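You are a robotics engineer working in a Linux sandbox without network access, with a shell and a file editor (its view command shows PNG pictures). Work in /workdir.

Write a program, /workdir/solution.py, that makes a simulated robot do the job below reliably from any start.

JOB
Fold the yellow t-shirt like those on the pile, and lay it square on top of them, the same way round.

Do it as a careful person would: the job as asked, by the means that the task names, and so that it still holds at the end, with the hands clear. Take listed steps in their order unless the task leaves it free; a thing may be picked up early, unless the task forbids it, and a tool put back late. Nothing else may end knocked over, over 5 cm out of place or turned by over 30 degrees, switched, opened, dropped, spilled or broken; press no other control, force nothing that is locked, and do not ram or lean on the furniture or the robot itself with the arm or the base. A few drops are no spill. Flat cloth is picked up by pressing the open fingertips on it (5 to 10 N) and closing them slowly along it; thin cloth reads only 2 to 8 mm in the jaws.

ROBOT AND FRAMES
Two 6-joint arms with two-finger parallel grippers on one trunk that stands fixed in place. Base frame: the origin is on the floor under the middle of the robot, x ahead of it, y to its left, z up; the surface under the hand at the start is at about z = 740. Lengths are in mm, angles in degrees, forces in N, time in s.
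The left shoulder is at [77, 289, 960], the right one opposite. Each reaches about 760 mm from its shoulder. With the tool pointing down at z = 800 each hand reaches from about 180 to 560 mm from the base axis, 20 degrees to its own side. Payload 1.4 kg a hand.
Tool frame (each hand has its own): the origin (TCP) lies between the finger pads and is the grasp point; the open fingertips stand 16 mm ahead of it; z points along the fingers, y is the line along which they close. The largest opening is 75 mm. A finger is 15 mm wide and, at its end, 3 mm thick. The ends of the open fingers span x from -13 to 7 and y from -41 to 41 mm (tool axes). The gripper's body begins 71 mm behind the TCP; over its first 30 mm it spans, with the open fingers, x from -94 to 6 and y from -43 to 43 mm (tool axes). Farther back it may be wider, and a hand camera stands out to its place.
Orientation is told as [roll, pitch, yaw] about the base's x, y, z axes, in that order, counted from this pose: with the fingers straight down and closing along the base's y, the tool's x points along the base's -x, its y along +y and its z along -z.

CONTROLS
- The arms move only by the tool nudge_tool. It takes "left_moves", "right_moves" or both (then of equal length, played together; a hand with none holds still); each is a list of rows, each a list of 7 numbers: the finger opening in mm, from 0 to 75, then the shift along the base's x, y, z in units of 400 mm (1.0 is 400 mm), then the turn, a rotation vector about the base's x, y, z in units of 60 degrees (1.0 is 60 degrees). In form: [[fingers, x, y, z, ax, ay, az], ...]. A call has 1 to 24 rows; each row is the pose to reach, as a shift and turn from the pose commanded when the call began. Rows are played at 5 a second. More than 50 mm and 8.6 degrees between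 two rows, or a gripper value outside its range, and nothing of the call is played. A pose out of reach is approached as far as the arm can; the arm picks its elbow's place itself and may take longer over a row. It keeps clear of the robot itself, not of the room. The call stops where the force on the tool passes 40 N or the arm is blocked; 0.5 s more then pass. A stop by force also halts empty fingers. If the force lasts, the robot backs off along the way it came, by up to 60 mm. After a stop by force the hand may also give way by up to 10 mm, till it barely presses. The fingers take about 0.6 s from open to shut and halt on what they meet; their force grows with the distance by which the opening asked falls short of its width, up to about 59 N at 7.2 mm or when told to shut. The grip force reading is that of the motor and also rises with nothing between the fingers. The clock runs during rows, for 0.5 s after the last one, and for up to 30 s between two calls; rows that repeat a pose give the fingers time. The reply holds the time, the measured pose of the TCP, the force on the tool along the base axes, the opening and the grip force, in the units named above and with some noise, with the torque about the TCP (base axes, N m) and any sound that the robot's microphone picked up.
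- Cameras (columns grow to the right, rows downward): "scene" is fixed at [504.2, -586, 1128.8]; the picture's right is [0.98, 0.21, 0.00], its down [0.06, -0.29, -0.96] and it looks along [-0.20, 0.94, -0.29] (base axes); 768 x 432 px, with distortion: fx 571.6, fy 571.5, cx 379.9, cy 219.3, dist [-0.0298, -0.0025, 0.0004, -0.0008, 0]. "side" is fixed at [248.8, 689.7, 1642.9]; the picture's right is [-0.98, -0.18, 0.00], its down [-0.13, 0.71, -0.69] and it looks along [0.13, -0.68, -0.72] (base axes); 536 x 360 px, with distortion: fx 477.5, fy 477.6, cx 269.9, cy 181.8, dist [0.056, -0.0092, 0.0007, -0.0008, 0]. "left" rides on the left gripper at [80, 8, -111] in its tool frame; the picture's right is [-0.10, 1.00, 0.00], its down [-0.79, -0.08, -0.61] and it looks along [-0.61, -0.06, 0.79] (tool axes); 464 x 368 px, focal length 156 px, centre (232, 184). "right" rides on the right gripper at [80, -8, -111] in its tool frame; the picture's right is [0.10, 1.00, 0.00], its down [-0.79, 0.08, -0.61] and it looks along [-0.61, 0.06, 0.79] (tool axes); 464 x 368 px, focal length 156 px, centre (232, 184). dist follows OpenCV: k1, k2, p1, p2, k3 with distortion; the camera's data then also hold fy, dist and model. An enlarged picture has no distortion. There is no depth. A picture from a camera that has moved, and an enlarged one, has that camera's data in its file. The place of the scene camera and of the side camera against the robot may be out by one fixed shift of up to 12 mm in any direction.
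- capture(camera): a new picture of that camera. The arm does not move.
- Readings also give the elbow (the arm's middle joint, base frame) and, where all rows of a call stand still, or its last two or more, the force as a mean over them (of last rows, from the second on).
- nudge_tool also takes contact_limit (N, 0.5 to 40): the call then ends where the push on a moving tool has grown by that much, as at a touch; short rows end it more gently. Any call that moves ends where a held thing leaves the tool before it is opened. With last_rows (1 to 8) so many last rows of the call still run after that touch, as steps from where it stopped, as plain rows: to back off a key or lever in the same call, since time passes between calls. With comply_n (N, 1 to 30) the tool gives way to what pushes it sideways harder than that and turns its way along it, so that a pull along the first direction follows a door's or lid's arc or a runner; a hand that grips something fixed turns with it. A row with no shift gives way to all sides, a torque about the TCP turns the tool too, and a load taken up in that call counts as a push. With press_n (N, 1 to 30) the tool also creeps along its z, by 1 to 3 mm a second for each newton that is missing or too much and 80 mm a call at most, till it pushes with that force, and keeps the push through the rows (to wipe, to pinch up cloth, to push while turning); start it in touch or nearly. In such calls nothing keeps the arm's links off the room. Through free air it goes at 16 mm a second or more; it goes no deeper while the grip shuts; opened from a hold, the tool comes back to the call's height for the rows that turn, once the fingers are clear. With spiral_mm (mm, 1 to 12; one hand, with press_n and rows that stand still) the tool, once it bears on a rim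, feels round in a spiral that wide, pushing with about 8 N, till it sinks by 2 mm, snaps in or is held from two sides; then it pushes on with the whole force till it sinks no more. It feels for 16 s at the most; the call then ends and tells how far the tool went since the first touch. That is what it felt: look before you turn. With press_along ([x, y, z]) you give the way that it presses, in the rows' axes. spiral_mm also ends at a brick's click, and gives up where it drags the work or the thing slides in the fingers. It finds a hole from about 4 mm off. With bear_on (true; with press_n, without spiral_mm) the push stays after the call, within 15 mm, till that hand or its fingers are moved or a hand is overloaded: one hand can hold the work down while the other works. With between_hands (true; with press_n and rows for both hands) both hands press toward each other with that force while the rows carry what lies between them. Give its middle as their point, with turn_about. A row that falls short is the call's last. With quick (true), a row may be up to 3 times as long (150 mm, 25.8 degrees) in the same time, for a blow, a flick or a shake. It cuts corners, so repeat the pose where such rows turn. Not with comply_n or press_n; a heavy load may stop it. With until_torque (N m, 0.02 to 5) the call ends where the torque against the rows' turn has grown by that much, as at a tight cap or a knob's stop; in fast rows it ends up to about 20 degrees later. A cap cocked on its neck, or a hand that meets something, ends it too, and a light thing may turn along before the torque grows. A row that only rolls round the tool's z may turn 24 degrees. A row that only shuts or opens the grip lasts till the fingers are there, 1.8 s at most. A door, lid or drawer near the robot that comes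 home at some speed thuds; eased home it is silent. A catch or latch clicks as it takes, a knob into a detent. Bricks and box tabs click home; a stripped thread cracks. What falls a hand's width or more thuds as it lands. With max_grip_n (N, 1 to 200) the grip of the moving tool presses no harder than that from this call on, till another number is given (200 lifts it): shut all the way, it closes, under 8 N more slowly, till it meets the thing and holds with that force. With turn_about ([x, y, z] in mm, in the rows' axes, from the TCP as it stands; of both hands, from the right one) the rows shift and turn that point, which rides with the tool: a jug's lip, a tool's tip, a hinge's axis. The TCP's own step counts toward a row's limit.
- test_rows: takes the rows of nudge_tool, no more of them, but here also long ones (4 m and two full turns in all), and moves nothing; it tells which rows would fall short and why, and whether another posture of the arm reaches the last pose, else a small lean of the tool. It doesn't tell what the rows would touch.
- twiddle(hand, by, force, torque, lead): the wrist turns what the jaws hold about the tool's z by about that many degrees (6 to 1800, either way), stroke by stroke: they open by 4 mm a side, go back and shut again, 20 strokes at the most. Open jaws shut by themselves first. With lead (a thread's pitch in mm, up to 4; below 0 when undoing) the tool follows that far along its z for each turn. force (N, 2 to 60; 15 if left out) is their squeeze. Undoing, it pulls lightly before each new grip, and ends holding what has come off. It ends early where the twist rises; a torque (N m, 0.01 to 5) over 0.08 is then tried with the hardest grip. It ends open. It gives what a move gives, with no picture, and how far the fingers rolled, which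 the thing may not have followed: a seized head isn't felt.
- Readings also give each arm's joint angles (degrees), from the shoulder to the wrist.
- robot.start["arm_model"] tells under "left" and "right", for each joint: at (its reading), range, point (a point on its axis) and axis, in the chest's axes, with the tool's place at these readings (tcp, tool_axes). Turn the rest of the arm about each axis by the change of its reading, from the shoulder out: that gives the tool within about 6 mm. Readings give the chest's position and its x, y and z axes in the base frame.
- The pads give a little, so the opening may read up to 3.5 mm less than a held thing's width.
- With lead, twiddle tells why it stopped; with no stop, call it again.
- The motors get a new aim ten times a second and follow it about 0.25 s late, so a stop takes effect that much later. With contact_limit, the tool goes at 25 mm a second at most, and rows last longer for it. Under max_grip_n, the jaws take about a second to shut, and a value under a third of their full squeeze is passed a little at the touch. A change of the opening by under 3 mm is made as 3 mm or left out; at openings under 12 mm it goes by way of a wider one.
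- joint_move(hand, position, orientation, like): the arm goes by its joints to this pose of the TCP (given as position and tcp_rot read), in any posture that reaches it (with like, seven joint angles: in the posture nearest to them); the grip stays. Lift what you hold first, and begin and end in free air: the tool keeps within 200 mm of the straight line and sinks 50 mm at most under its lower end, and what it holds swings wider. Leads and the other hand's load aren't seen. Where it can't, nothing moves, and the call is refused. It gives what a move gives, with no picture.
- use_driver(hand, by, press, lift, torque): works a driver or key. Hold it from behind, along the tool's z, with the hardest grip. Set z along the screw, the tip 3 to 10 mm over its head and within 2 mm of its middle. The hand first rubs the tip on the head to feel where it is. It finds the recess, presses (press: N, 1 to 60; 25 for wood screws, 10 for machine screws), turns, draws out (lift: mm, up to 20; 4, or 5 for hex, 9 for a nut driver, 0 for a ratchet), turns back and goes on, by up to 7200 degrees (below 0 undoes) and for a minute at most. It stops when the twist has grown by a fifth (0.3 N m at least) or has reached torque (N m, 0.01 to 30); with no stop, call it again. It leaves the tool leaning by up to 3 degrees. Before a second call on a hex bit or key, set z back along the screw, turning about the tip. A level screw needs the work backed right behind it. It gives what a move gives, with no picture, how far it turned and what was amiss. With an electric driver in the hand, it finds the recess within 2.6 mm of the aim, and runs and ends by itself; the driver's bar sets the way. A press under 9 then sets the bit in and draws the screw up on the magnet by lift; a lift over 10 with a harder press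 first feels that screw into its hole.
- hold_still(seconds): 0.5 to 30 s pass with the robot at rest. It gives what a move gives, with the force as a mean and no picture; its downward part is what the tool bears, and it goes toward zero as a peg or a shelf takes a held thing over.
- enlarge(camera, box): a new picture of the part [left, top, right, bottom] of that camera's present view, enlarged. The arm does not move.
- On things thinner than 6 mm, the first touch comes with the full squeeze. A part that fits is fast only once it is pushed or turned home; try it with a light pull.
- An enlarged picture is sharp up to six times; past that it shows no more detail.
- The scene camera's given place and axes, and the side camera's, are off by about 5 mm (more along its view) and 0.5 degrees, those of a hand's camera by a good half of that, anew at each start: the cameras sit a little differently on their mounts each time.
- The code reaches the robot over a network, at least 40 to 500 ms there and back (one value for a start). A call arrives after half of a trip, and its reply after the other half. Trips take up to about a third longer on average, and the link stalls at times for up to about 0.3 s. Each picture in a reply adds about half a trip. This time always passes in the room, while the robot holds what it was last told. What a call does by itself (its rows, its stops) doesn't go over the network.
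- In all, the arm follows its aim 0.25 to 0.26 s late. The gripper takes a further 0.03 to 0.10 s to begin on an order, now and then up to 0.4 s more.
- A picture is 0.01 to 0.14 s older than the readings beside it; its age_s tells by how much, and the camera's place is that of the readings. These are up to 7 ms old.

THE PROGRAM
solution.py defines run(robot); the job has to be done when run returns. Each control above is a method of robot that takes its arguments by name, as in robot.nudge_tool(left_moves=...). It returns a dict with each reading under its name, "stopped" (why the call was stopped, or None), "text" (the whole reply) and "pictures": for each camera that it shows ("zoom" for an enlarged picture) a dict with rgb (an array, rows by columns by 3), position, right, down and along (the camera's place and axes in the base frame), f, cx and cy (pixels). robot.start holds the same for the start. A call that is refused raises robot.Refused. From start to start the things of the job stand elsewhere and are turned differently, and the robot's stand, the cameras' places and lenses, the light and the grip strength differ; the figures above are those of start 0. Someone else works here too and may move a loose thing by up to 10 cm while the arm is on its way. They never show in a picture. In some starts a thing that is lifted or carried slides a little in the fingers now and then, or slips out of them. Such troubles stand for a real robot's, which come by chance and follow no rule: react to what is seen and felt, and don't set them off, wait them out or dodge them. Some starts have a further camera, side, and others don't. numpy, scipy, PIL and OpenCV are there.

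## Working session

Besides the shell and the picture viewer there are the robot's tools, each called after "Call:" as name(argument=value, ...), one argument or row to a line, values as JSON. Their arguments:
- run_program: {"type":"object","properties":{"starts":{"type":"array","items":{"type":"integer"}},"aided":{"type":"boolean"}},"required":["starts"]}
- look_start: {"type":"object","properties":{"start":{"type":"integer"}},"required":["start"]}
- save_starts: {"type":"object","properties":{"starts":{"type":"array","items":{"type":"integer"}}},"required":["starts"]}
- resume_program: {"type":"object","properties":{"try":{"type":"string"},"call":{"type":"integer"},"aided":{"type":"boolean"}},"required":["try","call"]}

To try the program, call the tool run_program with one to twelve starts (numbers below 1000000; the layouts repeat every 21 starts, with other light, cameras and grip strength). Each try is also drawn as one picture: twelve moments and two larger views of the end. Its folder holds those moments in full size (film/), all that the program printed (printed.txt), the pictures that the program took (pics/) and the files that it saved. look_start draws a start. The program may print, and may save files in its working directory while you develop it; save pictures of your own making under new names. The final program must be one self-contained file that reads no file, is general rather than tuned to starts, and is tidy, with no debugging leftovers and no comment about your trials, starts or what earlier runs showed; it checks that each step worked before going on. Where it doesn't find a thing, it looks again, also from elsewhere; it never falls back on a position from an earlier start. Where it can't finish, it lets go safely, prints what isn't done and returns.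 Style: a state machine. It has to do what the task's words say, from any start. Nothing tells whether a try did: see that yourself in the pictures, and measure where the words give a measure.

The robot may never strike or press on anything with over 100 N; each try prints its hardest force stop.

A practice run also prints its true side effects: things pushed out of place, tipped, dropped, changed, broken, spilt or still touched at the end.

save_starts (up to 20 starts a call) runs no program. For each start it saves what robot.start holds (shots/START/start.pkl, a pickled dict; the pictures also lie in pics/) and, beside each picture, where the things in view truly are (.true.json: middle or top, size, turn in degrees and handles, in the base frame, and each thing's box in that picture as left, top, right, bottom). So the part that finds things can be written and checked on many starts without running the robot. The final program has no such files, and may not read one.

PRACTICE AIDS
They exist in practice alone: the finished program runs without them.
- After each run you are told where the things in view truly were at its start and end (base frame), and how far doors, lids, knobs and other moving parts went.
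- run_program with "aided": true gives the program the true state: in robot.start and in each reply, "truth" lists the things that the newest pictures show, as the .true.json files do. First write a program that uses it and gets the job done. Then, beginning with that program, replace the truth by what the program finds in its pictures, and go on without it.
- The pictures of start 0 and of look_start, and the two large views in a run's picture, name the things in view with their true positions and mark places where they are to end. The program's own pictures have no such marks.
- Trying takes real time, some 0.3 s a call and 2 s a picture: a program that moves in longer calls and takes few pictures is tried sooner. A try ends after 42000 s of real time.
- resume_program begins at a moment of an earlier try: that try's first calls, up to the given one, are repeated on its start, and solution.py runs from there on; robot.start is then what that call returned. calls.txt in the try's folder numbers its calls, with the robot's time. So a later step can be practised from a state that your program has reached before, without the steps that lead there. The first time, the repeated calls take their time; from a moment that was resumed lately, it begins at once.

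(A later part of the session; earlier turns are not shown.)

View /workdir/dev/t.png

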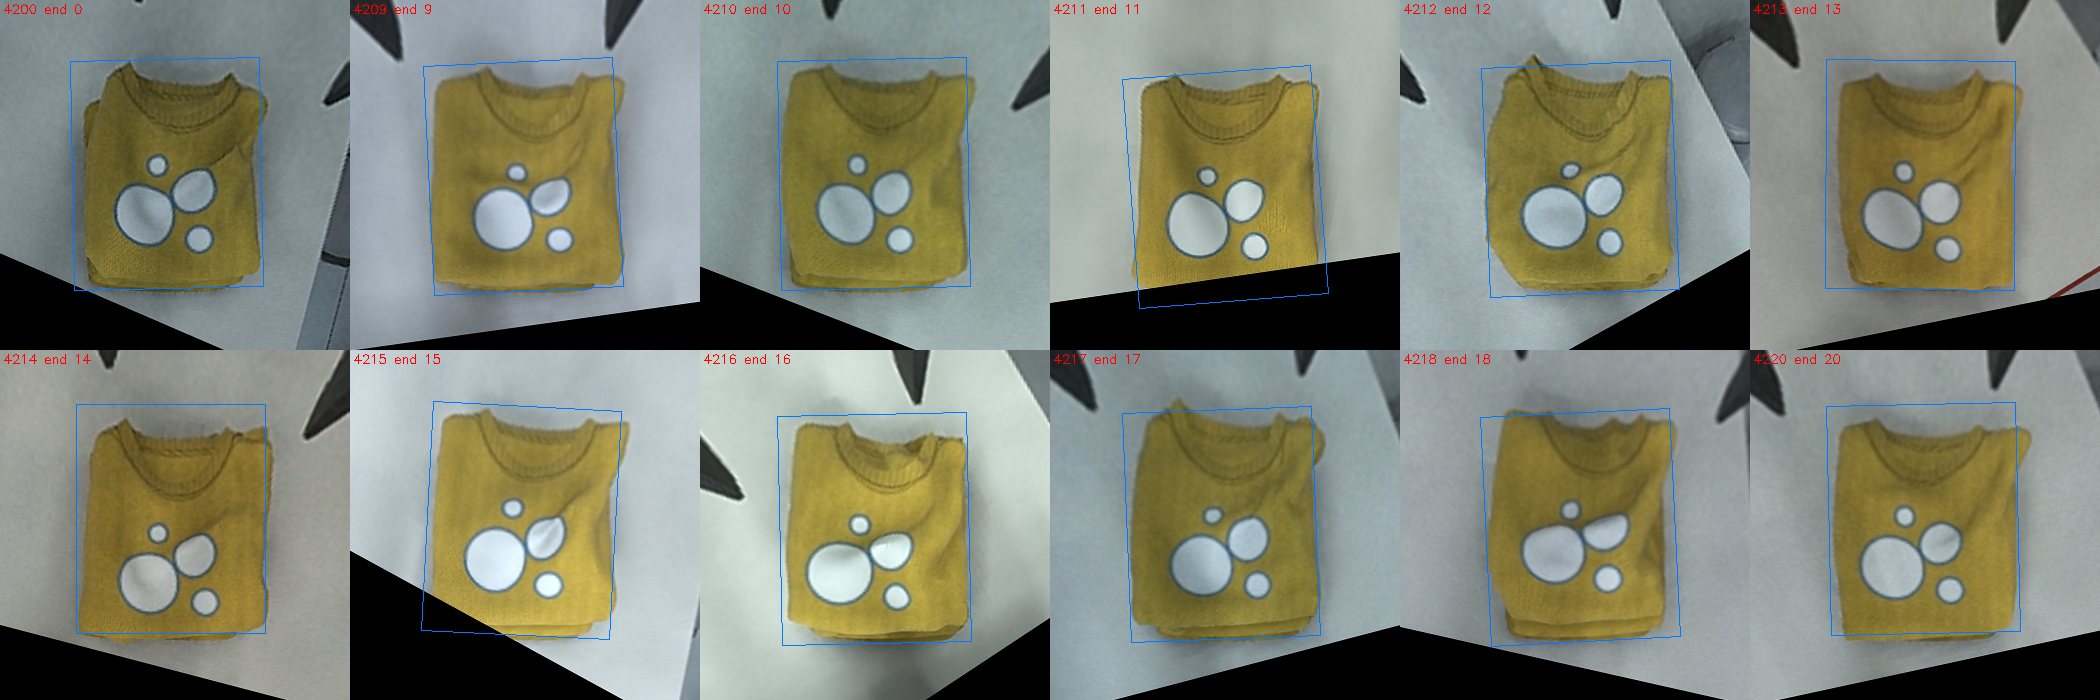

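```bash
cd /workdir; cat dev/core.py dev/see.py
```

```text
from collections import Counter
from contextlib import suppress
from dataclasses import dataclass, replace
from itertools import islice, permutations, takewhile

import cv2
import numpy as np
from scipy import ndimage
from scipy.linalg import block_diag
from scipy.spatial.transform import Rotation

HANDS = ("left", "right")
TABLE = 740.0
UP = np.array([0.0, 0.0, 1.0])
SIDE = {"left": 1, "right": -1}


# ---------------------------------------------------------------- geometry

def axes(heading):
    """Unit vectors along a heading and to its left."""
    c, s = np.cos(np.radians(heading)), np.sin(np.radians(heading))
    return np.array([c, s]), np.array([-s, c])


def heading_of(d):
    return float(np.degrees(np.arctan2(d[1], d[0])))


def wrap(angle):
    return (angle + 180.0) % 360.0 - 180.0


def above(xy, height):
    return np.array([xy[0], xy[1], TABLE + height])


def from_rpy(rpy):
    return Rotation.from_euler("xyz", rpy, degrees=True).as_matrix() @ np.diag([-1.0, 1.0, -1.0])


def facing(yaw, forward=0.0):
    """Tool pointing down, turned by yaw, with the fingers leaning forward."""
    return from_rpy([0.0, -forward, yaw])


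def turned(rot, yaw):
    return Rotation.from_euler("z", yaw, degrees=True).as_matrix() @ rot


def leaned(rot, toward, angle):
    """The tool tilted so that its fingers lean toward a level direction."""
    axis = np.cross(-UP, [toward[0], toward[1], 0.0]) / np.hypot(toward[0], toward[1])
    return Rotation.from_rotvec(axis * angle, degrees=True).as_matrix() @ rot


def turn_between(a, b):
    return Rotation.from_matrix(b @ a.T).as_rotvec(degrees=True)


def blend(a, b, t):
    return Rotation.from_rotvec(turn_between(a, b) * t, degrees=True).as_matrix() @ a


@dataclass(frozen=True)
class Frame:
    """A place and a heading on the table."""
    origin: np.ndarray
    heading: float

    def at(self, ahead, left):
        u, v = axes(self.heading)
        return self.origin + np.multiply.outer(ahead, u) + np.multiply.outer(left, v)

    def local(self, xy):
        return (np.asarray(xy)[..., :2] - self.origin) @ np.array(axes(self.heading)).T

    def shifted(self, ahead=0.0, left=0.0):
        return Frame(self.at(ahead, left), self.heading)

    def toward(self, other, t):
        return Frame(self.origin + (other.origin - self.origin) * t,
                     self.heading + wrap(other.heading - self.heading) * t)

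    def near(self, other, distance, angle):
        return np.linalg.norm(other.origin - self.origin) < distance and abs(wrap(other.heading - self.heading)) < angle


# -------------------------------------------------------------- kinematics

SHOULDER = {"left": np.array([60.0, 300.0, 960.0]), "right": np.array([60.0, -300.0, 960.0])}
UPPER_ARM, FOREARM, WRIST, ELBOW_OFFSET = 264.0, 252.2, 74.0, 13.75
TIP_AHEAD = 16.0
ROLL_LIMIT = 118.0
LEAST_BEND = 32.0  # a straighter elbow turns friction into large force readings
WRIST_TO_TIP = np.array([44.0, 0.0, 166.3 + TIP_AHEAD])
JOINT_LAG = np.array([0.35, 1.3, 1.05, 1.0, 0.87, 0.9])           # degrees, from friction
JOINT_STIFFNESS = np.array([80.0, 80.0, 60.0, 12.0, 12.0, 12.0])  # N m / rad
JOINT_SAG = np.array([0.0, 0.19, 0.27, 0.0, 0.0, 1.8])            # degrees for each mm a degree lowers the hand
HAND_WEIGHT_AT = np.array([-35.0, 0.0, -125.0])
CROSSBAR = np.array([[-80.0, -430.0, 805.0], [162.0, 430.0, 862.0]])
TOOL_BALLS = np.array(
    [[0, 25, -16, 12], [0, -25, -16, 12], [88, 0, -137, 22], [45, 0, -136, 12],
     [-44, 0, -146, 34], [-44, 0, -186, 34], [-25, 22, -66, 20], [-25, -22, -66, 20]]
    + [[x, y, -102, 19] for x in (-78, -44, -10) for y in (-27, 27)], float)


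def slope(azimuth, elevation):
    a, e = np.radians([azimuth, elevation])
    return np.array([np.cos(a) * np.cos(e), np.sin(a) * np.cos(e), np.sin(e)])


def joints_for(hand, tip, rot):
    """Joint angles that put the fingertips there; a pose too far off overstretches the elbow."""
    wrist = tip - rot @ WRIST_TO_TIP - SHOULDER[hand]
    azimuth, z = heading_of(wrist), rot[:, 2]
    out = slope(azimuth, 0)
    sway = np.degrees(np.arcsin(np.clip(z @ slope(azimuth + 90, 0), -1, 1)))
    down = heading_of([z @ out, -z[2]])
    r, h = (wrist - WRIST * slope(azimuth, -down)) @ np.array([out, UP]).T - [20.0, 0.0]
    cos_bend = (r * r + h * h - UPPER_ARM ** 2 - FOREARM ** 2) / (2 * UPPER_ARM * FOREARM)
    bend = np.arccos(np.clip(cos_bend, -1, 1)) - 2 * max(cos_bend - 1, 0)
    shoulder = 90 - heading_of([r, h]) - heading_of([UPPER_ARM + FOREARM * np.cos(bend), FOREARM * np.sin(bend)])
    elbow = np.degrees(bend) + ELBOW_OFFSET
    front = slope(azimuth, 90 - down)
    roll = heading_of([-rot[:, 0] @ front, -rot[:, 0] @ np.cross(front, z)])
    return np.array([azimuth, shoulder, elbow, down + 90 - shoulder - elbow, sway, roll])


def links(hand, q):
    """Elbow, end of the forearm, wrist, fingertips and the tool's axes at these joint angles."""
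    down = q[1] + q[2] + q[3] - 90
    elbow = SHOULDER[hand] + 20 * slope(q[0], 0) + UPPER_ARM * slope(q[0], 90 - q[1])
    fore = elbow + FOREARM * slope(q[0], 90 - q[1] - q[2] + ELBOW_OFFSET)
    wrist = fore + WRIST * slope(q[0], -down)
    sway, roll = np.radians(q[4:])
    front = slope(q[0], 90 - down)
    z = slope(q[0], -down) * np.cos(sway) + slope(q[0] + 90, 0) * np.sin(sway)
    x = -front * np.cos(roll) - np.cross(front, z) * np.sin(roll)
    rot = np.column_stack([x, np.cross(z, x), z])
    return elbow, fore, wrist, wrist + rot @ WRIST_TO_TIP, rot


def joint_margins(hand, tip, rot):
    """Degrees left to each joint limit and to a stretched elbow."""
    q = joints_for(hand, tip, rot)
    return np.array([118 - q[1], q[1] + 88, q[2] - ELBOW_OFFSET - LEAST_BEND, 175 - q[2],
                     88 - abs(q[3]), 88 - abs(q[4]), ROLL_LIMIT - abs(q[5])])


def joint_room(hand, tip, rot):
    return joint_margins(hand, tip, rot).min()


def body_balls(hand, tip, rot):
    """Balls (x, y, z, radius) that cover the hand and the forearm."""
    q = joints_for(hand, tip, rot)
    elbow, fore, wrist = links(hand, q)[:3]
    arm = [wrist + 45 * slope(q[0], 180 - q[1] - q[2] - q[3]), (wrist + fore) / 2]
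    arm += [elbow + (fore - elbow) * t for t in np.linspace(0, 1, 5)]
    return np.vstack([np.column_stack([tip + TOOL_BALLS[:, :3] @ rot.T, TOOL_BALLS[:, 3]]),
                      np.column_stack([arm, [36, 36, 55, 52, 45, 38, 36]])])


def crossbar_gap(balls):
    outside = np.maximum(np.maximum(CROSSBAR[0] - balls[:, :3], balls[:, :3] - CROSSBAR[1]), 0)
    return (np.linalg.norm(outside, axis=1) - balls[:, 3]).min()


def arms_gap(a, b):
    return (np.linalg.norm(a[:, None, :3] - b[None, :, :3], axis=2) - a[:, None, 3] - b[None, :, 3]).min()


def in_reach(hand, tip, rot, room=5.0):
    """The orientation, rolled back and leaned away from the shoulder as little as it takes to reach the place."""
    limit = ROLL_LIMIT - room - 1
    for angle in range(0, 72, 2):
        tilted = leaned(rot, tip - SHOULDER[hand], angle)
        for _ in range(3):
            roll = joints_for(hand, tip, tilted)[5]
            if abs(roll) <= limit:
                break
            tilted = tilted @ Rotation.from_euler("z", roll - np.clip(roll, -limit, limit), degrees=True).as_matrix()
        if joint_room(hand, tip, tilted) >= room:
            return tilted
    return rot


def joint_effects(hand, q, point=np.zeros(3)):
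    """Turn and shift of a point on the tool (tool axes, from the fingertips) for a degree at each joint."""
    (tip, rot), *moved = (links(hand, q + step)[3:] for step in 0.01 * np.eye(7, 6, -1))
    return np.array([np.r_[turn_between(rot, r), t - tip + (r - rot) @ point] for t, r in moved]).T / 0.01


def give_for(hand, q, force):
    """Joint offsets that make the soft arm put this force on the fingertips."""
    return np.degrees(np.degrees(force @ joint_effects(hand, q)[3:]) / 1000 / JOINT_STIFFNESS)


def reading_error(hand, tip, rot, point=np.zeros(3)):
    """Turn and shift of a point on the tool from where it is read: for each joint's offset, and by the arm's weight."""
    q, true_at = joints_for(hand, tip, rot), joints_for(hand, above([400, SIDE[hand] * 300], 60), facing(0))
    effects, zeroed = joint_effects(hand, q, point), joint_effects(hand, true_at) * (np.arange(6) > 2)[:, None]
    load = joint_effects(hand, true_at, HAND_WEIGHT_AT)[5] - joint_effects(hand, q, HAND_WEIGHT_AT)[5]
    return effects - zeroed, effects @ (JOINT_SAG * load)


# -------------------------------------------------------------------- arms

@dataclass(frozen=True)
class Pose:
    """Where the fingertips are to be, their opening and their push on what lies below."""
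    tip: np.ndarray
    rot: np.ndarray
    gap: float
    push: float = 0.0

    def toward(self, other, t):
        return Pose(self.tip + (other.tip - self.tip) * t, blend(self.rot, other.rot, t),
                    self.gap + (other.gap - self.gap) * t, self.push + (other.push - self.push) * t)

    def same_as(self, other):
        return np.allclose(self.tip, other.tip, atol=1) and np.allclose(self.rot, other.rot, atol=0.01)


class Halted(Exception):
    """A move did not run to its end."""


class Arms:
    """Plays paths of fingertip poses, leading each joint by what friction holds it back."""

    def __init__(self, robot):
        self.robot, self.reading = robot, robot.start
        self.pose, self.sent, self.lead = {}, {}, {}
        self.offsets = {hand: np.zeros(6) for hand in HANDS}
        for hand in HANDS:
            self.adopt(hand, min(self.opening(hand), 75.0))

    def read(self, hand, gap=0.0):
        rot = from_rpy(self.reading[hand + "_tcp_rot"])
        return Pose(np.array(self.reading[hand + "_position"]) + TIP_AHEAD * rot[:, 2], rot, gap)

    def corrected(self, hand, pose, sign=1):
        """The true pose for a reading; with sign -1, the reading for a true pose."""
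        effects, sag = reading_error(hand, pose.tip, pose.rot)
        turn, shift = np.split(sign * (effects @ self.offsets[hand] + sag), 2)
        return replace(pose, tip=pose.tip + shift, rot=Rotation.from_rotvec(turn, degrees=True).as_matrix() @ pose.rot)

    def tip(self, hand):
        return self.corrected(hand, self.read(hand)).tip

    def opening(self, hand):
        return self.reading[hand + "_finger_gap"]

    def adopt(self, hand, gap):
        self.sent[hand] = self.read(hand, gap)
        self.pose[hand] = self.corrected(hand, self.sent[hand])
        self.lead[hand] = np.zeros(6)

    def change(self, hand, shift=(0, 0, 0), **fields):
        return replace(self.pose[hand], **{"tip": self.pose[hand].tip + shift, **fields})

    def move(self, paths, step=40.0, turn=6.5, hold=0):
        """paths: for each hand a pose or a list of poses; the hands pass them together."""
        paths = {h: p if isinstance(p, list) else [p] for h, p in paths.items()}
        rows = []
        for goals in zip(*paths.values()):
            legs = {h: (self.pose[h], goal) for h, goal in zip(paths, goals)}
            count = self.row_count(legs, step, turn)
            for k in range(1, count + 1):
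                aims = {h: self.aim(h, a.toward(b, k / count)) for h, (a, b) in legs.items()}
                jumps = {h: ((rows[-1] if rows else self.sent)[h], aims[h]) for h in aims}
                parts = self.row_count(jumps, 49.0, 8.5)
                rows += [{h: a.toward(b, j / parts) for h, (a, b) in jumps.items()} for j in range(1, parts + 1)]
        rows += rows[-1:] * hold
        for first in range(0, len(rows), 24):
            self.play(rows[first:first + 24])

    @staticmethod
    def row_count(legs, step, turn):
        return int(max(1, *(np.ceil(max(np.linalg.norm(tcp(b) - tcp(a)) / step,
                                        np.linalg.norm(turn_between(a.rot, b.rot)) / turn))
                            for a, b in legs.values())))

    def aim(self, hand, pose):
        """The command that brings the hand to this pose from the one before."""
        readings = (self.corrected(hand, p, -1) for p in (self.pose[hand], pose))
        before, q = (joints_for(hand, p.tip, in_reach(hand, p.tip, p.rot, 1.5)) for p in readings)
        self.lead[hand] = np.clip(self.lead[hand] + (q - before) / 0.25, -1, 1)
        self.pose[hand] = pose
        q = q + self.lead[hand] * JOINT_LAG + give_for(hand, q, -pose.push * UP)
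        q[2] = max(q[2], ELBOW_OFFSET + 14)
        return Pose(*links(hand, q)[3:], pose.gap)

    def play(self, rows):
        moves = {h + "_moves": [[float(x) for x in (row[h].gap, *(tcp(row[h]) - tcp(self.sent[h])) / 400,
                                                    *turn_between(self.sent[h].rot, row[h].rot) / 60)]
                                for row in rows] for h in rows[0]}
        self.reading = self.robot.nudge_tool(**moves)
        self.sent.update(rows[-1])
        if self.reading["stopped"] or "out of reach" in self.reading["text"]:
            for hand in rows[0]:
                self.adopt(hand, rows[-1][hand].gap)
            raise Halted(self.reading["stopped"] or "a pose was out of reach")


def tcp(pose):
    return pose.tip - TIP_AHEAD * pose.rot[:, 2]


# ------------------------------------------------------------------ shapes

class Pattern:
    """A flat shape's outline and printed dots in its own frame (ahead = toward the collar)."""

    def __init__(self, name, half_outline, dots, height, enough, fit_to=("outline", "dots"), firm=(np.inf, np.inf)):
        self.name, self.enough, self.fit_to = name, enough, fit_to
        half = np.array(half_outline, float)
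        self.outline = np.vstack([half, half[::-1] * [1, -1]])
        self.dots, self.height, self.firm = np.array(dots, float), height, firm
        self.radius = np.linalg.norm(half, axis=1).max()

    def to_outline(self, points):
        """Distance to the outline, negative inside."""
        sides = np.roll(self.outline, -1, 0) - self.outline
        rel = points[:, None] - self.outline
        along = np.clip((rel * sides).sum(-1) / np.maximum((sides * sides).sum(-1), 1e-9), 0, 1)
        distance = np.linalg.norm(rel - along[..., None] * sides, axis=-1).min(1)
        spans = (rel[..., 1] > 0) != (rel[..., 1] > sides[:, 1])
        ahead = (rel[..., 0] * sides[:, 1] - rel[..., 1] * sides[:, 0]) * sides[:, 1] < 0
        return np.where((spans & ahead).sum(1) % 2, -distance, distance)

    def to_dots(self, points):
        return (np.linalg.norm(points[:, None] - self.dots[:, :2], axis=-1) - self.dots[:, 2]).min(1)

    def distance(self, points):
        """Distance to the yellow part, negative inside."""
        distances = {"outline": self.to_outline(points), "dots": -self.to_dots(points)}
        return np.max([distances[part] for part in self.fit_to], axis=0)

    def expected(self, points):
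        """+1 where the shape is yellow, below 0 on its dots and just outside it."""
        outside = self.to_outline(points)
        dots = self.to_dots(points)
        return np.where(dots < 0, -4.0, np.where(outside < 0, 1.0 + 2 * (dots < 12), -1.0 * (outside < 30)))

    def covers(self, frame, places):
        """Which of a grid of places lie under or right beside the shape."""
        return self.to_outline(frame.local(places).reshape(-1, 2)).reshape(places.shape[:-1]) < 12

    def keeps_shape(self, points):
        """Which points lie in the part that does not crumple."""
        return np.all(np.abs(points) < self.firm, axis=1)


FOLD_AT = 222.0
SHIRT_EDGE = np.array([[0, 166.3], [262, 165.3], [247, 203.7], [336, 260], [391, 165.7], [432, 64.6],
                       [442, 55.6], [431.5, 31], [428.3, 0]])
SHIRT_DOTS = np.array([[279.7, 24.2, 33.3], [305.7, -23.6, 23.7], [258.4, -32.8, 15.0], [331.6, 15.4, 11.7]])
HALF_LENGTH = (442 - FOLD_AT) / 2
HALVED_EDGE = np.vstack([[FOLD_AT, 166], [262, 166], [300, 215], [345, 215], SHIRT_EDGE[4:]])
PILE_HALF = np.array([114.5, 94.5])
PILE_EDGE = [[-116, 0], [-113, 70], [-101, 88], [84, 91], [95, 61], [105, 51], [97, 27], [94, 0]]
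STACK_EDGE = [[-115, 0], [-115, 70], [-108, 92], [88, 92], [100, 61], [109, 52], [102, 27], [99, 0]]
FLAT = Pattern("shirt", SHIRT_EDGE - [FOLD_AT, 0], SHIRT_DOTS - [FOLD_AT, 0, 0], 3.0, 0.8)
HALVED = Pattern("halved shirt", HALVED_EDGE - [FOLD_AT + HALF_LENGTH, 0], SHIRT_DOTS - [FOLD_AT + HALF_LENGTH, 0, 0],
                 12.0, 0.5, firm=[150, 115])
PILE = Pattern("pile", PILE_EDGE, SHIRT_DOTS - [332.5, -1.5, 0], 33.0, 0.8)
STACK = Pattern("pile", STACK_EDGE, HALVED.dots, 55.0, 0.35, fit_to=["outline"])
PRINT = Pattern("print", STACK_EDGE, HALVED.dots, 66.0, 0.5, fit_to=["dots"])


# ------------------------------------------------------------------ vision

class View:
    """A hand camera's picture, sorted into yellow cloth, the robot's dark parts and the rest."""

    def __init__(self, hand, picture, pose):
        self.hand, self.position = hand, np.array(picture["position"], float)
        joints, self.sag = reading_error(hand, pose.tip, pose.rot, (self.position - pose.tip) @ pose.rot)
        self.effects = np.hstack([joints, block_diag(pose.rot, pose.rot)])
        self.axes = np.column_stack([picture["right"], picture["down"], picture["along"]])
        self.focal, self.centre = picture["f"], np.array([picture["cx"], picture["cy"]]) - 0.5
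        rgb = cv2.GaussianBlur(np.asarray(picture["rgb"], np.float32), (0, 0), 0.7)
        red, green, blue = np.moveaxis(rgb, -1, 0)
        tint, light = np.minimum(red, 1.2 * green) - blue, rgb.max(-1)
        core = ndimage.binary_opening((tint > 0.42 * light + 6) & (green > 0.62 * red))
        high, low = ndimage.maximum_filter(tint * core, 7), np.minimum(ndimage.minimum_filter(tint, 7), 0)
        self.tint = (tint - low) / np.maximum(high - low, 1) * ndimage.binary_dilation(core, iterations=3)
        self.yellow = core | (self.tint > 0.5)
        usual = np.median(light[core]) if core.any() else 120.0
        self.dark = ndimage.binary_dilation((light < 0.45 * usual) & ~self.yellow, iterations=2)
        self.edges, self.outward = self.border()

    def camera(self, error):
        """Place and axes of the camera, given its turn and shift from the reading."""
        turn, shift = np.split(error + self.sag, 2)
        return self.position + shift, Rotation.from_rotvec(turn, degrees=True).as_matrix() @ self.axes

    def ground(self, camera, pixels, height):
        position, turn = camera
        rays = np.column_stack([(pixels - self.centre) / self.focal, np.ones(len(pixels))]) @ turn.T
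        return position[:2] + rays[:, :2] * (TABLE + height - position[2]) / np.minimum(rays[:, 2:], -0.05)

    def evidence(self, camera, xy, height):
        """For a grid of places: +1 where the picture shows yellow, -1 where it does not, 0 where it cannot tell."""
        position, turn = camera
        local = (np.dstack([xy, np.full(xy.shape[:2], TABLE + height)]) - position) @ turn
        pixels = np.clip(self.centre + self.focal * local[..., :2] / np.maximum(local[..., 2:], 1e-3), -9, 9999)
        picture = np.where(self.yellow, 1, np.where(self.dark, 0, -1)).astype(np.float32)
        return cv2.remap(picture, pixels.astype(np.float32), None, cv2.INTER_LINEAR)

    def border(self):
        """Pixels, to a fraction, where the cloth ends on something other than the robot, and the way out of it."""
        points, slopes = [], [ndimage.gaussian_filter(self.tint, 1.0, order) for order in ((0, 1), (1, 0))]
        for down, right in ((1, 0), (0, 1)):
            rows, cols = np.nonzero(np.diff(self.yellow, axis=right))
            a, b = self.tint[rows, cols], self.tint[rows + down, cols + right]
            good = ((a > 0.5) != (b > 0.5)) & ~self.dark[rows, cols] & ~self.dark[rows + down, cols + right]
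            rows, cols, part = rows[good], cols[good], (0.5 - a[good]) / (b - a)[good]
            points.append(np.column_stack([cols + part * right, rows + part * down] + [-s[rows, cols] for s in slopes]))
        return np.hsplit(np.vstack(points), 2)

    def places(self, pattern, x, pixels):
        """Pixels in the pattern's frame; x holds that frame, the camera's turn and shift, and the edges' blur."""
        return Frame(x[:2], x[2]).local(self.ground(self.camera(x[3:9]), pixels, pattern.height))

    def edges_near(self, pattern, x, gate):
        local = self.places(pattern, x, self.edges)
        close = np.flatnonzero((np.abs(pattern.distance(local)) < gate) & pattern.keeps_shape(local))
        return close[::len(close) // 250 + 1]

    def misfit(self, pattern, x, gate):
        """For each edge point near the pattern: its weighted miss in pixels, and how that changes with x."""
        close = self.edges_near(pattern, x, gate)
        pixels, outward = self.edges[close], self.outward[close]
        miss, *beside = (pattern.distance(self.places(pattern, x, pixels + d)) for d in ([0, 0], [0.3, 0], [0, 0.3]))
        rise = (np.array(beside) - miss).T / 0.3
        per_pixel = np.maximum(np.linalg.norm(rise, axis=1), 0.7)
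        alike = (rise * outward).sum(1) > 0.6 * per_pixel * np.linalg.norm(outward, axis=1)
        weight = 0.6 * alike / np.sqrt(1 + (miss / np.maximum(gate / 5, 0.5 * per_pixel)) ** 2)
        slopes = [(pattern.distance(self.places(pattern, x + d, pixels)) - miss) / 0.02 for d in 0.02 * np.eye(9, 10)]
        return (np.array([miss - x[9] * per_pixel, *slopes, -per_pixel]) * weight / per_pixel).T

    def agreement(self, pattern, x):
        misses = pattern.distance(self.places(pattern, x, self.edges[self.edges_near(pattern, x, 25)]))
        return np.mean(np.abs(misses) < 5) if len(misses) > 60 else 0.0


def grid(first, second):
    return np.dstack(np.meshgrid(first, second, indexing="ij"))


class Eyes:
    """Finds the shapes in the hand cameras' pictures and learns how far each arm is off its readings."""

    CELL = 6.0
    TABLE_GRID = grid(np.arange(0, 1000, CELL), np.arange(-850, 750, CELL))
    USUAL_ERRORS = [0.35, 0.35, 0.35, 2, 2, 2, 0.3, 0.3, 0.1, 2.3, 2.3, 2]  # joints, turn and shift of the camera

    def __init__(self):
        self.errors, self.certainty = np.zeros((2, 12)), np.diag(1 / np.tile(self.USUAL_ERRORS, 2))

    def camera(self, view):
        return view.camera(view.effects @ self.errors[HANDS.index(view.hand)])

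    def search(self, views, pattern, guess=None, covered=None):
        """The pose at which the pattern suits any one of the pictures best, and how well (1 at most)."""
        reach = np.ceil((pattern.radius + 30) / self.CELL)
        cells = grid(*2 * [np.arange(-reach, reach + 1) * self.CELL])
        maps = [v.evidence(self.camera(v), self.TABLE_GRID, pattern.height) for v in views]
        if covered is not None:
            maps = [np.where(covered(self.TABLE_GRID), np.minimum(m, 0), m) for m in maps]
        best = None, -1.0
        for heading in np.arange(-180, 180, 8) if guess is None else guess.heading + np.arange(-48, 49, 4):
            stencil = pattern.expected(Frame(np.zeros(2), heading).local(cells).reshape(-1, 2))
            stencil = (stencil / np.abs(stencil).sum()).reshape(cells.shape[:2]).astype(np.float32)
            for evidence in maps:
                scores = cv2.filter2D(evidence, -1, stencil, borderType=cv2.BORDER_CONSTANT)
                if scores.max() > best[1]:
                    best = Frame(self.TABLE_GRID.reshape(-1, 2)[scores.argmax()], float(heading)), scores.max()
        return best

    def fit(self, views, pattern, frame):
        """Fits the pattern to the cloth's edges; returns its pose and the best picture's share of edges that agree."""
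        own = np.tile([0.3, 0.3, 0.3, 1.5, 1.5, 1 + pattern.height / 6, 0.4], len(views))
        prior = block_diag(np.eye(3) / 100, self.certainty, np.diag(1 / own))
        x = start = np.r_[frame.origin, frame.heading, self.errors.ravel(), 0 * own]
        maps = np.zeros((len(views), 10, len(x)))
        for i, view in enumerate(views):
            maps[i, :3, :3] = np.eye(3)
            maps[i, 3:9, 3:27] = np.kron(np.eye(2)[HANDS.index(view.hand)], view.effects)
            maps[i, 3:, 27 + 7 * i:34 + 7 * i] = np.eye(7)
        for gate in (40, 35, 30, 25, 18, 12, 8, 8):
            misfits = [view.misfit(pattern, m @ x, gate) for view, m in zip(views, maps)]
            slopes = np.vstack([prior] + [misfit[:, 1:] @ m for misfit, m in zip(misfits, maps)])
            misses = np.concatenate([prior @ (x - start)] + [misfit[:, 0] for misfit in misfits])
            x = x - np.linalg.lstsq(slopes, misses, rcond=None)[0]
        agreement = max(view.agreement(pattern, m @ x) for view, m in zip(views, maps))
        if pattern is FLAT and agreement > pattern.enough:
            spread = np.linalg.inv(slopes.T @ slopes)[3:27, 3:27]
            self.errors, self.certainty = x[3:27].reshape(2, 12), np.linalg.cholesky(np.linalg.inv(spread)).T
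        return Frame(x[:2], wrap(x[2])), agreement

    def overhang(self, view, frame):
        """How far yellow cloth stands out beyond a pile that lies at this frame."""
        cells = grid(*2 * [np.arange(-200.0, 201.0, 2.0)])
        yellow = view.evidence(self.camera(view), frame.at(cells[..., 0], cells[..., 1]), STACK.height) > 0
        return (np.abs(cells) - PILE_HALF).max(-1)[ndimage.binary_opening(yellow, iterations=2)].max(initial=-99)
```

```bash
cd /workdir; cat dev/plan.py
```

```text
# ------------------------------------------------------------ hand postures

class Unfinished(Exception):
    """The job cannot go on."""


def usable(hand, pose):
    """Whether the hand can take this pose well clear of its joint limits and of the trunk."""
    return joint_room(hand, pose.tip, pose.rot) >= 5 and crossbar_gap(body_balls(hand, pose.tip, pose.rot)) > 29


def crowding(poses):
    """How much too near the hands are to a joint limit, to the trunk or to each other; 0 if they are clear."""
    balls = [body_balls(h, p.tip, p.rot) for h, p in poses.items()]
    margins = [joint_room(h, p.tip, p.rot) + 5 for h, p in poses.items()] + [crossbar_gap(b) - 20 for b in balls]
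    return -np.minimum(margins + [arms_gap(*balls) - 22], 0).sum()


def reaching(hand, tip, rot, gap, push=0.0):
    return Pose(tip, in_reach(hand, tip, rot), gap, push)


def raised(hand, pose, height):
    return reaching(hand, pose.tip + height * UP, pose.rot, pose.gap)


def level(hand, tip, yaw, gap, forward=0.0):
    """The reachable pose nearest to this yaw and lean that has both fingertips equally low."""
    options = [(turn, more) for turn in range(-48, 49, 4) for more in range(0, 45, 4)]
    for turn, more in sorted(options, key=lambda o: 2 * o[0] ** 2 + o[1] ** 2):
        if joint_room(hand, tip, facing(yaw + turn, forward + more)) >= 4:
            return Pose(tip, facing(yaw + turn, forward + more), gap)
    raise Unfinished("the cloth is out of reach")


def overlooking(hand, xy, swing=0.0):
    """A pose from which the hand's camera looks down on a place."""
    yaw = heading_of(xy - SHOULDER[hand][:2]) + swing
    return reaching(hand, above(xy - 25 * axes(yaw)[0], 260), facing(yaw), 75.0)


# ------------------------------------------------------- pushing the pile

PUSH_SIDES = 0.0, 90.0, 180.0, 270.0, 315.0  # directions from the pile's heading
PUSH_HEIGHT = 7.0
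PUSH_LEAN = 4.0  # trailing fingertips may brush the table without wedging
PILE_CORNERS = PILE_HALF * np.array([[1, 1], [1, -1], [-1, -1], [-1, 1]])


@dataclass(frozen=True)
class Push:
    """A push square to one side of the pile, or astride a corner, which takes it along an arc."""
    start: Frame
    direction: float
    chord: float
    turn: float

    def frame(self, t):
        way = axes(self.start.heading + self.direction + self.turn * t / 2)[0]
        part = t * np.sinc(self.turn * t / 360) / np.sinc(self.turn / 360)
        return Frame(self.start.origin + way * self.chord * part, self.start.heading + self.turn * t)

    def pose(self, t, back=0.0):
        """The straight edges of the right hand's fingers against both shirts of the pile; None if out of reach."""
        side = Frame(self.frame(t).origin, self.frame(t).heading + self.direction)
        corners = side.local(self.frame(t).at(*PILE_CORNERS.T))
        ahead, left = corners[corners[:, 0].argmin()]
        if self.direction % 90:
            place = side.at(ahead + 30 - back, left)
        else:
            place = side.at(ahead - 7 - back, np.clip(-100 * self.turn / self.chord, -35, 35))
        poses = (Pose(above(place, PUSH_HEIGHT + back / 6), facing(side.heading + 180, lean), 75.0)
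                 for lean in (PUSH_LEAN, 7) + (11, 15) * (back > 0))
        return next((pose for pose in poses if usable("right", pose)), None)

    def path(self, bounds, steps):
        """Poses from before the touch to after it; None if out of reach, or if the pile would pass the least x and y."""
        if np.any([self.frame(t).at(*PILE_CORNERS.T) < bounds for t in (0.35, 0.7, 1)]):
            return None
        stations = [(0, 56 if self.direction % 90 else 40)] + [(t, 0) for t in np.linspace(0, 1, steps + 1)] + [(1, 22)]
        poses = list(takewhile(bool, (self.pose(t, back) for t, back in stations)))
        return poses if len(poses) == len(stations) else None


def shortest(direction, turn):
    """The shortest push that turns the pile so far without the fingers slipping."""
    return np.maximum(20, np.abs(np.radians(turn)) * np.where(direction % 90 > 0, 160, 115))


def how_far(distance, turn):
    """A distance and a turn as one figure, in which a centimetre counts as much as five degrees."""
    return np.hypot(distance / 10, turn / 5)


def push_pairs(start, goal, within):
    """Ways that end so near the goal after one or two pushes, the best first."""
    needed = wrap(goal.heading - start.heading)
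    side1, side2, turn1, chord1, short = (g.ravel() for g in np.meshgrid(
        PUSH_SIDES, np.r_[PUSH_SIDES, np.nan], np.arange(-80, 81, 8.0), np.arange(20, 330, 10.0), [0, -8, 8, -20, 20]))
    single = np.isnan(side2)
    turn2 = np.where(single, 0, needed - turn1 - short)
    rest = goal.origin - start.origin - (axes(start.heading + side1 + turn1 / 2)[0] * chord1).T
    way2 = axes(start.heading + turn1 + np.nan_to_num(side2) + turn2 / 2)[0].T
    chord2 = np.where(single, 0, np.maximum((rest * way2).sum(1), shortest(side2, turn2)))
    miss = how_far(np.linalg.norm(rest - way2 * chord2[:, None], axis=1), needed - turn1 - turn2)
    cost = miss + 1.5 * ~single + (chord1 + chord2) / 200
    possible = (miss < within) & (chord1 >= shortest(side1, turn1)) & (np.abs(turn2) <= 80) & ~(single & (short != 0))
    for i in np.flatnonzero(possible)[np.argsort(cost[possible])]:
        first = Push(start, side1[i], chord1[i], turn1[i])
        yield [first] if single[i] else [first, Push(first.frame(1), side2[i], chord2[i], turn2[i])]


def bounds_for(pile, home):
    """The least x and y for the pile's corners, which keep it clear of the trunk and on the table."""
    return np.array([min(185, home.at(*PILE_CORNERS.T)[:, 0].min() - 15),
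                     min(home.origin[1] - 175, pile.at(*PILE_CORNERS.T)[:, 1].min())])


def push_home(pile, home, within, spare=0.0):
    """The first push of the best way that the hand can make, with reach to spare for the second, and its path.

    The way ends a little short of the pile's home, because too far is hard to mend.
    """
    bounds, possible = bounds_for(pile, home), {}
    for first, *others in islice(push_pairs(pile, home.toward(FOLDING_PLACE, 0.04), within), 6000):
        key = first.direction, first.chord, first.turn
        if key not in possible:
            possible[key] = first.path(bounds, 2)
        others += [replace(push, start=Frame(push.start.origin + [spare, 0], push.start.heading)) for push in others]
        if possible[key] and all(push.path(bounds, 2) for push in others) and (path := first.path(bounds, 8)):
            return first, path
    return None


def push_round(pile, home):
    """A push after which two more take the pile home, or else any that brings it nearer, and its path."""
    def remaining(frame):
        return how_far(np.linalg.norm(home.origin - frame.origin), wrap(home.heading - frame.heading))

    pushes = [Push(pile, side, chord, turn) for side in PUSH_SIDES for chord in (50, 90, 140, 200)
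              for turn in range(-64, 65, 16) if chord >= shortest(side, turn)]
    for push in sorted(pushes, key=lambda option: remaining(option.frame(1)))[:60]:
        path = push.path(bounds_for(pile, home), 8)
        if path and push_home(push.frame(1), home, 1.8):
            return push, path
    return push_home(pile, home, remaining(pile) - 1)


# ------------------------------------------------------------------ folding

HALVING_PLACE = Frame(np.array([428.0, 243.0]), -52.0)   # where the fold line is laid, collar ahead
FOLDING_PLACE = Frame(np.array([443.0, -189.0]), -70.0)  # where both hands reach all of the pile
PILE_TOP = 42.0
HALVING_GRIP = 145.0
INWARD = {"left": 0.0, "right": 16.0}
GRIP_MIDDLE, GRIP_SPREAD, SIDE_GRIP = -24.0, 68.0, -88.0
APART = {"left": 36.0, "right": 15.0}
MOST_ROLL = 52.0
TWIST = 2.0  # makes up for the collar end, which spreads to the right when it is let go
# The hands' way over the pile as (ahead, left, height, lean): down to the left spreads the shirt's left side on it,
# down to the right folds the front over that.
LAY_DOWN = (10, -35, 346, 25), (10, -88, 335, 25), (10, 5, 248, 23), (6, 98, 162, 22)
FOLD_OVER = (5, 71, 151, 18), (4, 8, 99, 15), (3, -45, 44, 15), (2, -81, 12, 15)
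LIFT_OFF = (4, -40, 90, 15), (7, -5, 200, 20), (10, -15, 300, 25)
UNDER_WRIST = 13.0  # the lean at which dragging fingertips cannot wedge


def middle_grips(shirt):
    """Where the open shirt is pinched: on its fold line, near either side."""
    return {h: level(h, above(shirt.at(0, SIDE[h] * HALVING_GRIP), 2), shirt.heading + 90, 40.0, INWARD[h] * 1.4)
            for h in HANDS}


def side_grips(halved):
    """Where the halved shirt is pinched: at either end of the line that becomes its right edge."""
    return {h: level(h, above(halved.at(GRIP_MIDDLE - SIDE[h] * GRIP_SPREAD, SIDE_GRIP), 4), halved.heading + yaw, 56.0, APART[h])
            for h, yaw in zip(HANDS, (0, 180))}


def astride(line, spread, height, lean, inward=1.0):
    """Both hands on the fold line of the open shirt, closed, leaning toward its collar."""
    return {h: reaching(h, above(line.at(0, SIDE[h] * spread), height),
                        leaned(facing(line.heading + 90, INWARD[h] * inward), axes(line.heading)[0], lean), 0.0)
            for h in HANDS}


def face_to_face(line, spread, height, lean):
    """Both hands along a line, the left one behind; it rolls about the line for reach, which leaves the cloth flat."""
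    def pose(hand, angle):
        rot = leaned(facing(line.heading + 90 - SIDE[hand] * 90, APART[hand]), axes(line.heading)[1], angle)
        return above(line.at(-SIDE[hand] * spread, 0), height), rot

    roll = next((angle for angle in np.arange(lean, MOST_ROLL, 3) if joint_room("left", *pose("left", angle)) > 5), MOST_ROLL)
    return {"left": reaching("left", *pose("left", roll), 0.0), "right": reaching("right", *pose("right", lean), 0.0)}


def halving(shirt, spread):
    """Lifts the shirt by its middle, turns it and sets it down backward, so that the hem ends under the collar."""
    top = HALVING_PLACE.shifted(270)
    lift = [(shirt, height, 0) for height in (40, 130, 245)]
    swing = [(shirt.toward(top, t), 248, 15 * t) for t in (0.25, 0.5, 0.75, 1)]
    lay = [(HALVING_PLACE.shifted(ahead), height, lean, ahead / 230)
           for ahead, height, lean in ((230, 205, 22), (120, 110, 22), (30, 35, 14), (0, 12, 8))]
    return [[astride(line, spread, *posture) for line, *posture in leg] for leg in (lift, swing, lay)]


def hoisting(line, spread):
    """Lifts the halved shirt by its right side till it hangs free."""
    return [face_to_face(line.shifted(0, left), spread, height, lean)
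            for left, height, lean in ((12, 40, 0), (37, 130, 5), (47, 230, 12), (52, 355, 25))]


def bringing(line, pile, spread):
    """Takes the hanging shirt over the pile."""
    ahead, left, height, lean = LAY_DOWN[0]
    over = pile.shifted(GRIP_MIDDLE + ahead, left)
    return [face_to_face(line.shifted(0, 52).toward(over, t), spread, PILE_TOP + height, lean) for t in (0.15, 0.5, 0.8)]


def over_pile(pile, spread, stations):
    return [face_to_face(Frame(pile.at(GRIP_MIDDLE + ahead, left), pile.heading + TWIST), spread, PILE_TOP + height, lean)
            for ahead, left, height, lean in stations]


def drawing(start, goal):
    """Open fingertips in the middle of the pile's top."""
    turn = wrap(goal.heading - start.heading)
    return [{"right": level("right", above(start.toward(goal, t).origin, PILE_TOP), turn * (t - 0.5), 75.0, UNDER_WRIST)}
            for t in np.linspace(0, 1, 7)]


def turning(start, goal):
    """Closed fingertips far apart on the pile's top."""
    turn, stations = wrap(goal.heading - start.heading), []
    for t in np.linspace(0, 1, 7):
        line = Frame(start.toward(goal, t).origin, 90 + turn * (t - 0.5))
        tips = {h: above(line.at(SIDE[h] * 76, 0), PILE_TOP) for h in HANDS}
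        stations.append({h: reaching(h, tip, leaned(facing(heading_of(tip - SHOULDER[h]), UNDER_WRIST), line.origin - tip[:2], 12), 0.0)
                         for h, tip in tips.items()})
    return stations


def sliding(pile):
    """The hands' paths for the next move of the bare pile toward the folding place, and where it takes the pile."""
    distance = np.linalg.norm(pile.origin - FOLDING_PLACE.origin)
    if distance < 50:
        return by_hand(turning(pile, FOLDING_PLACE)), FOLDING_PLACE
    most = np.degrees(distance / 200)
    goal = Frame(FOLDING_PLACE.origin, pile.heading + np.clip(wrap(FOLDING_PLACE.heading - pile.heading), -most, most))
    return by_hand(drawing(pile, goal)), goal


def route(hand, start, goal, height):
    """Up to the height, across by the joints and down to the goal."""
    ends = [raised(hand, p, max(TABLE + height - p.tip[2], 0)) for p in (start, goal)]
    first, last = (joints_for(hand, p.tip, p.rot) for p in ends)
    return [Pose(*links(hand, first + (last - first) * t)[3:], start.gap + (goal.gap - start.gap) * t)
            for t in np.linspace(0, 1, 7)] + [goal]


def ways(poses, goals, height):
    """Ways for the hands to their goals, the plainest first: together or in turn, low or higher."""
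    for lift in (0, 60, 120):
        routes = {h: route(h, poses[h], goal, height + lift) for h, goal in goals.items()}
        yield [routes]
        for order in permutations(routes):
            yield [{h: routes[h]} for h in order]


def best_way(poses, goals, height):
    """The plainest way that is free, or else the least crowded one."""
    best = np.inf, None
    for way in ways(poses, goals, height):
        now, cost = dict(poses), 0.0
        for routes in way:
            for station in zip(*routes.values()):
                now.update(zip(routes, station))
                cost += crowding(now)
        if cost == 0:
            return way
        best = min(best, (cost, way), key=lambda option: option[0])
    return best[1]


def by_hand(stations):
    return {h: [station[h] for station in stations] for h in stations[0]}
```

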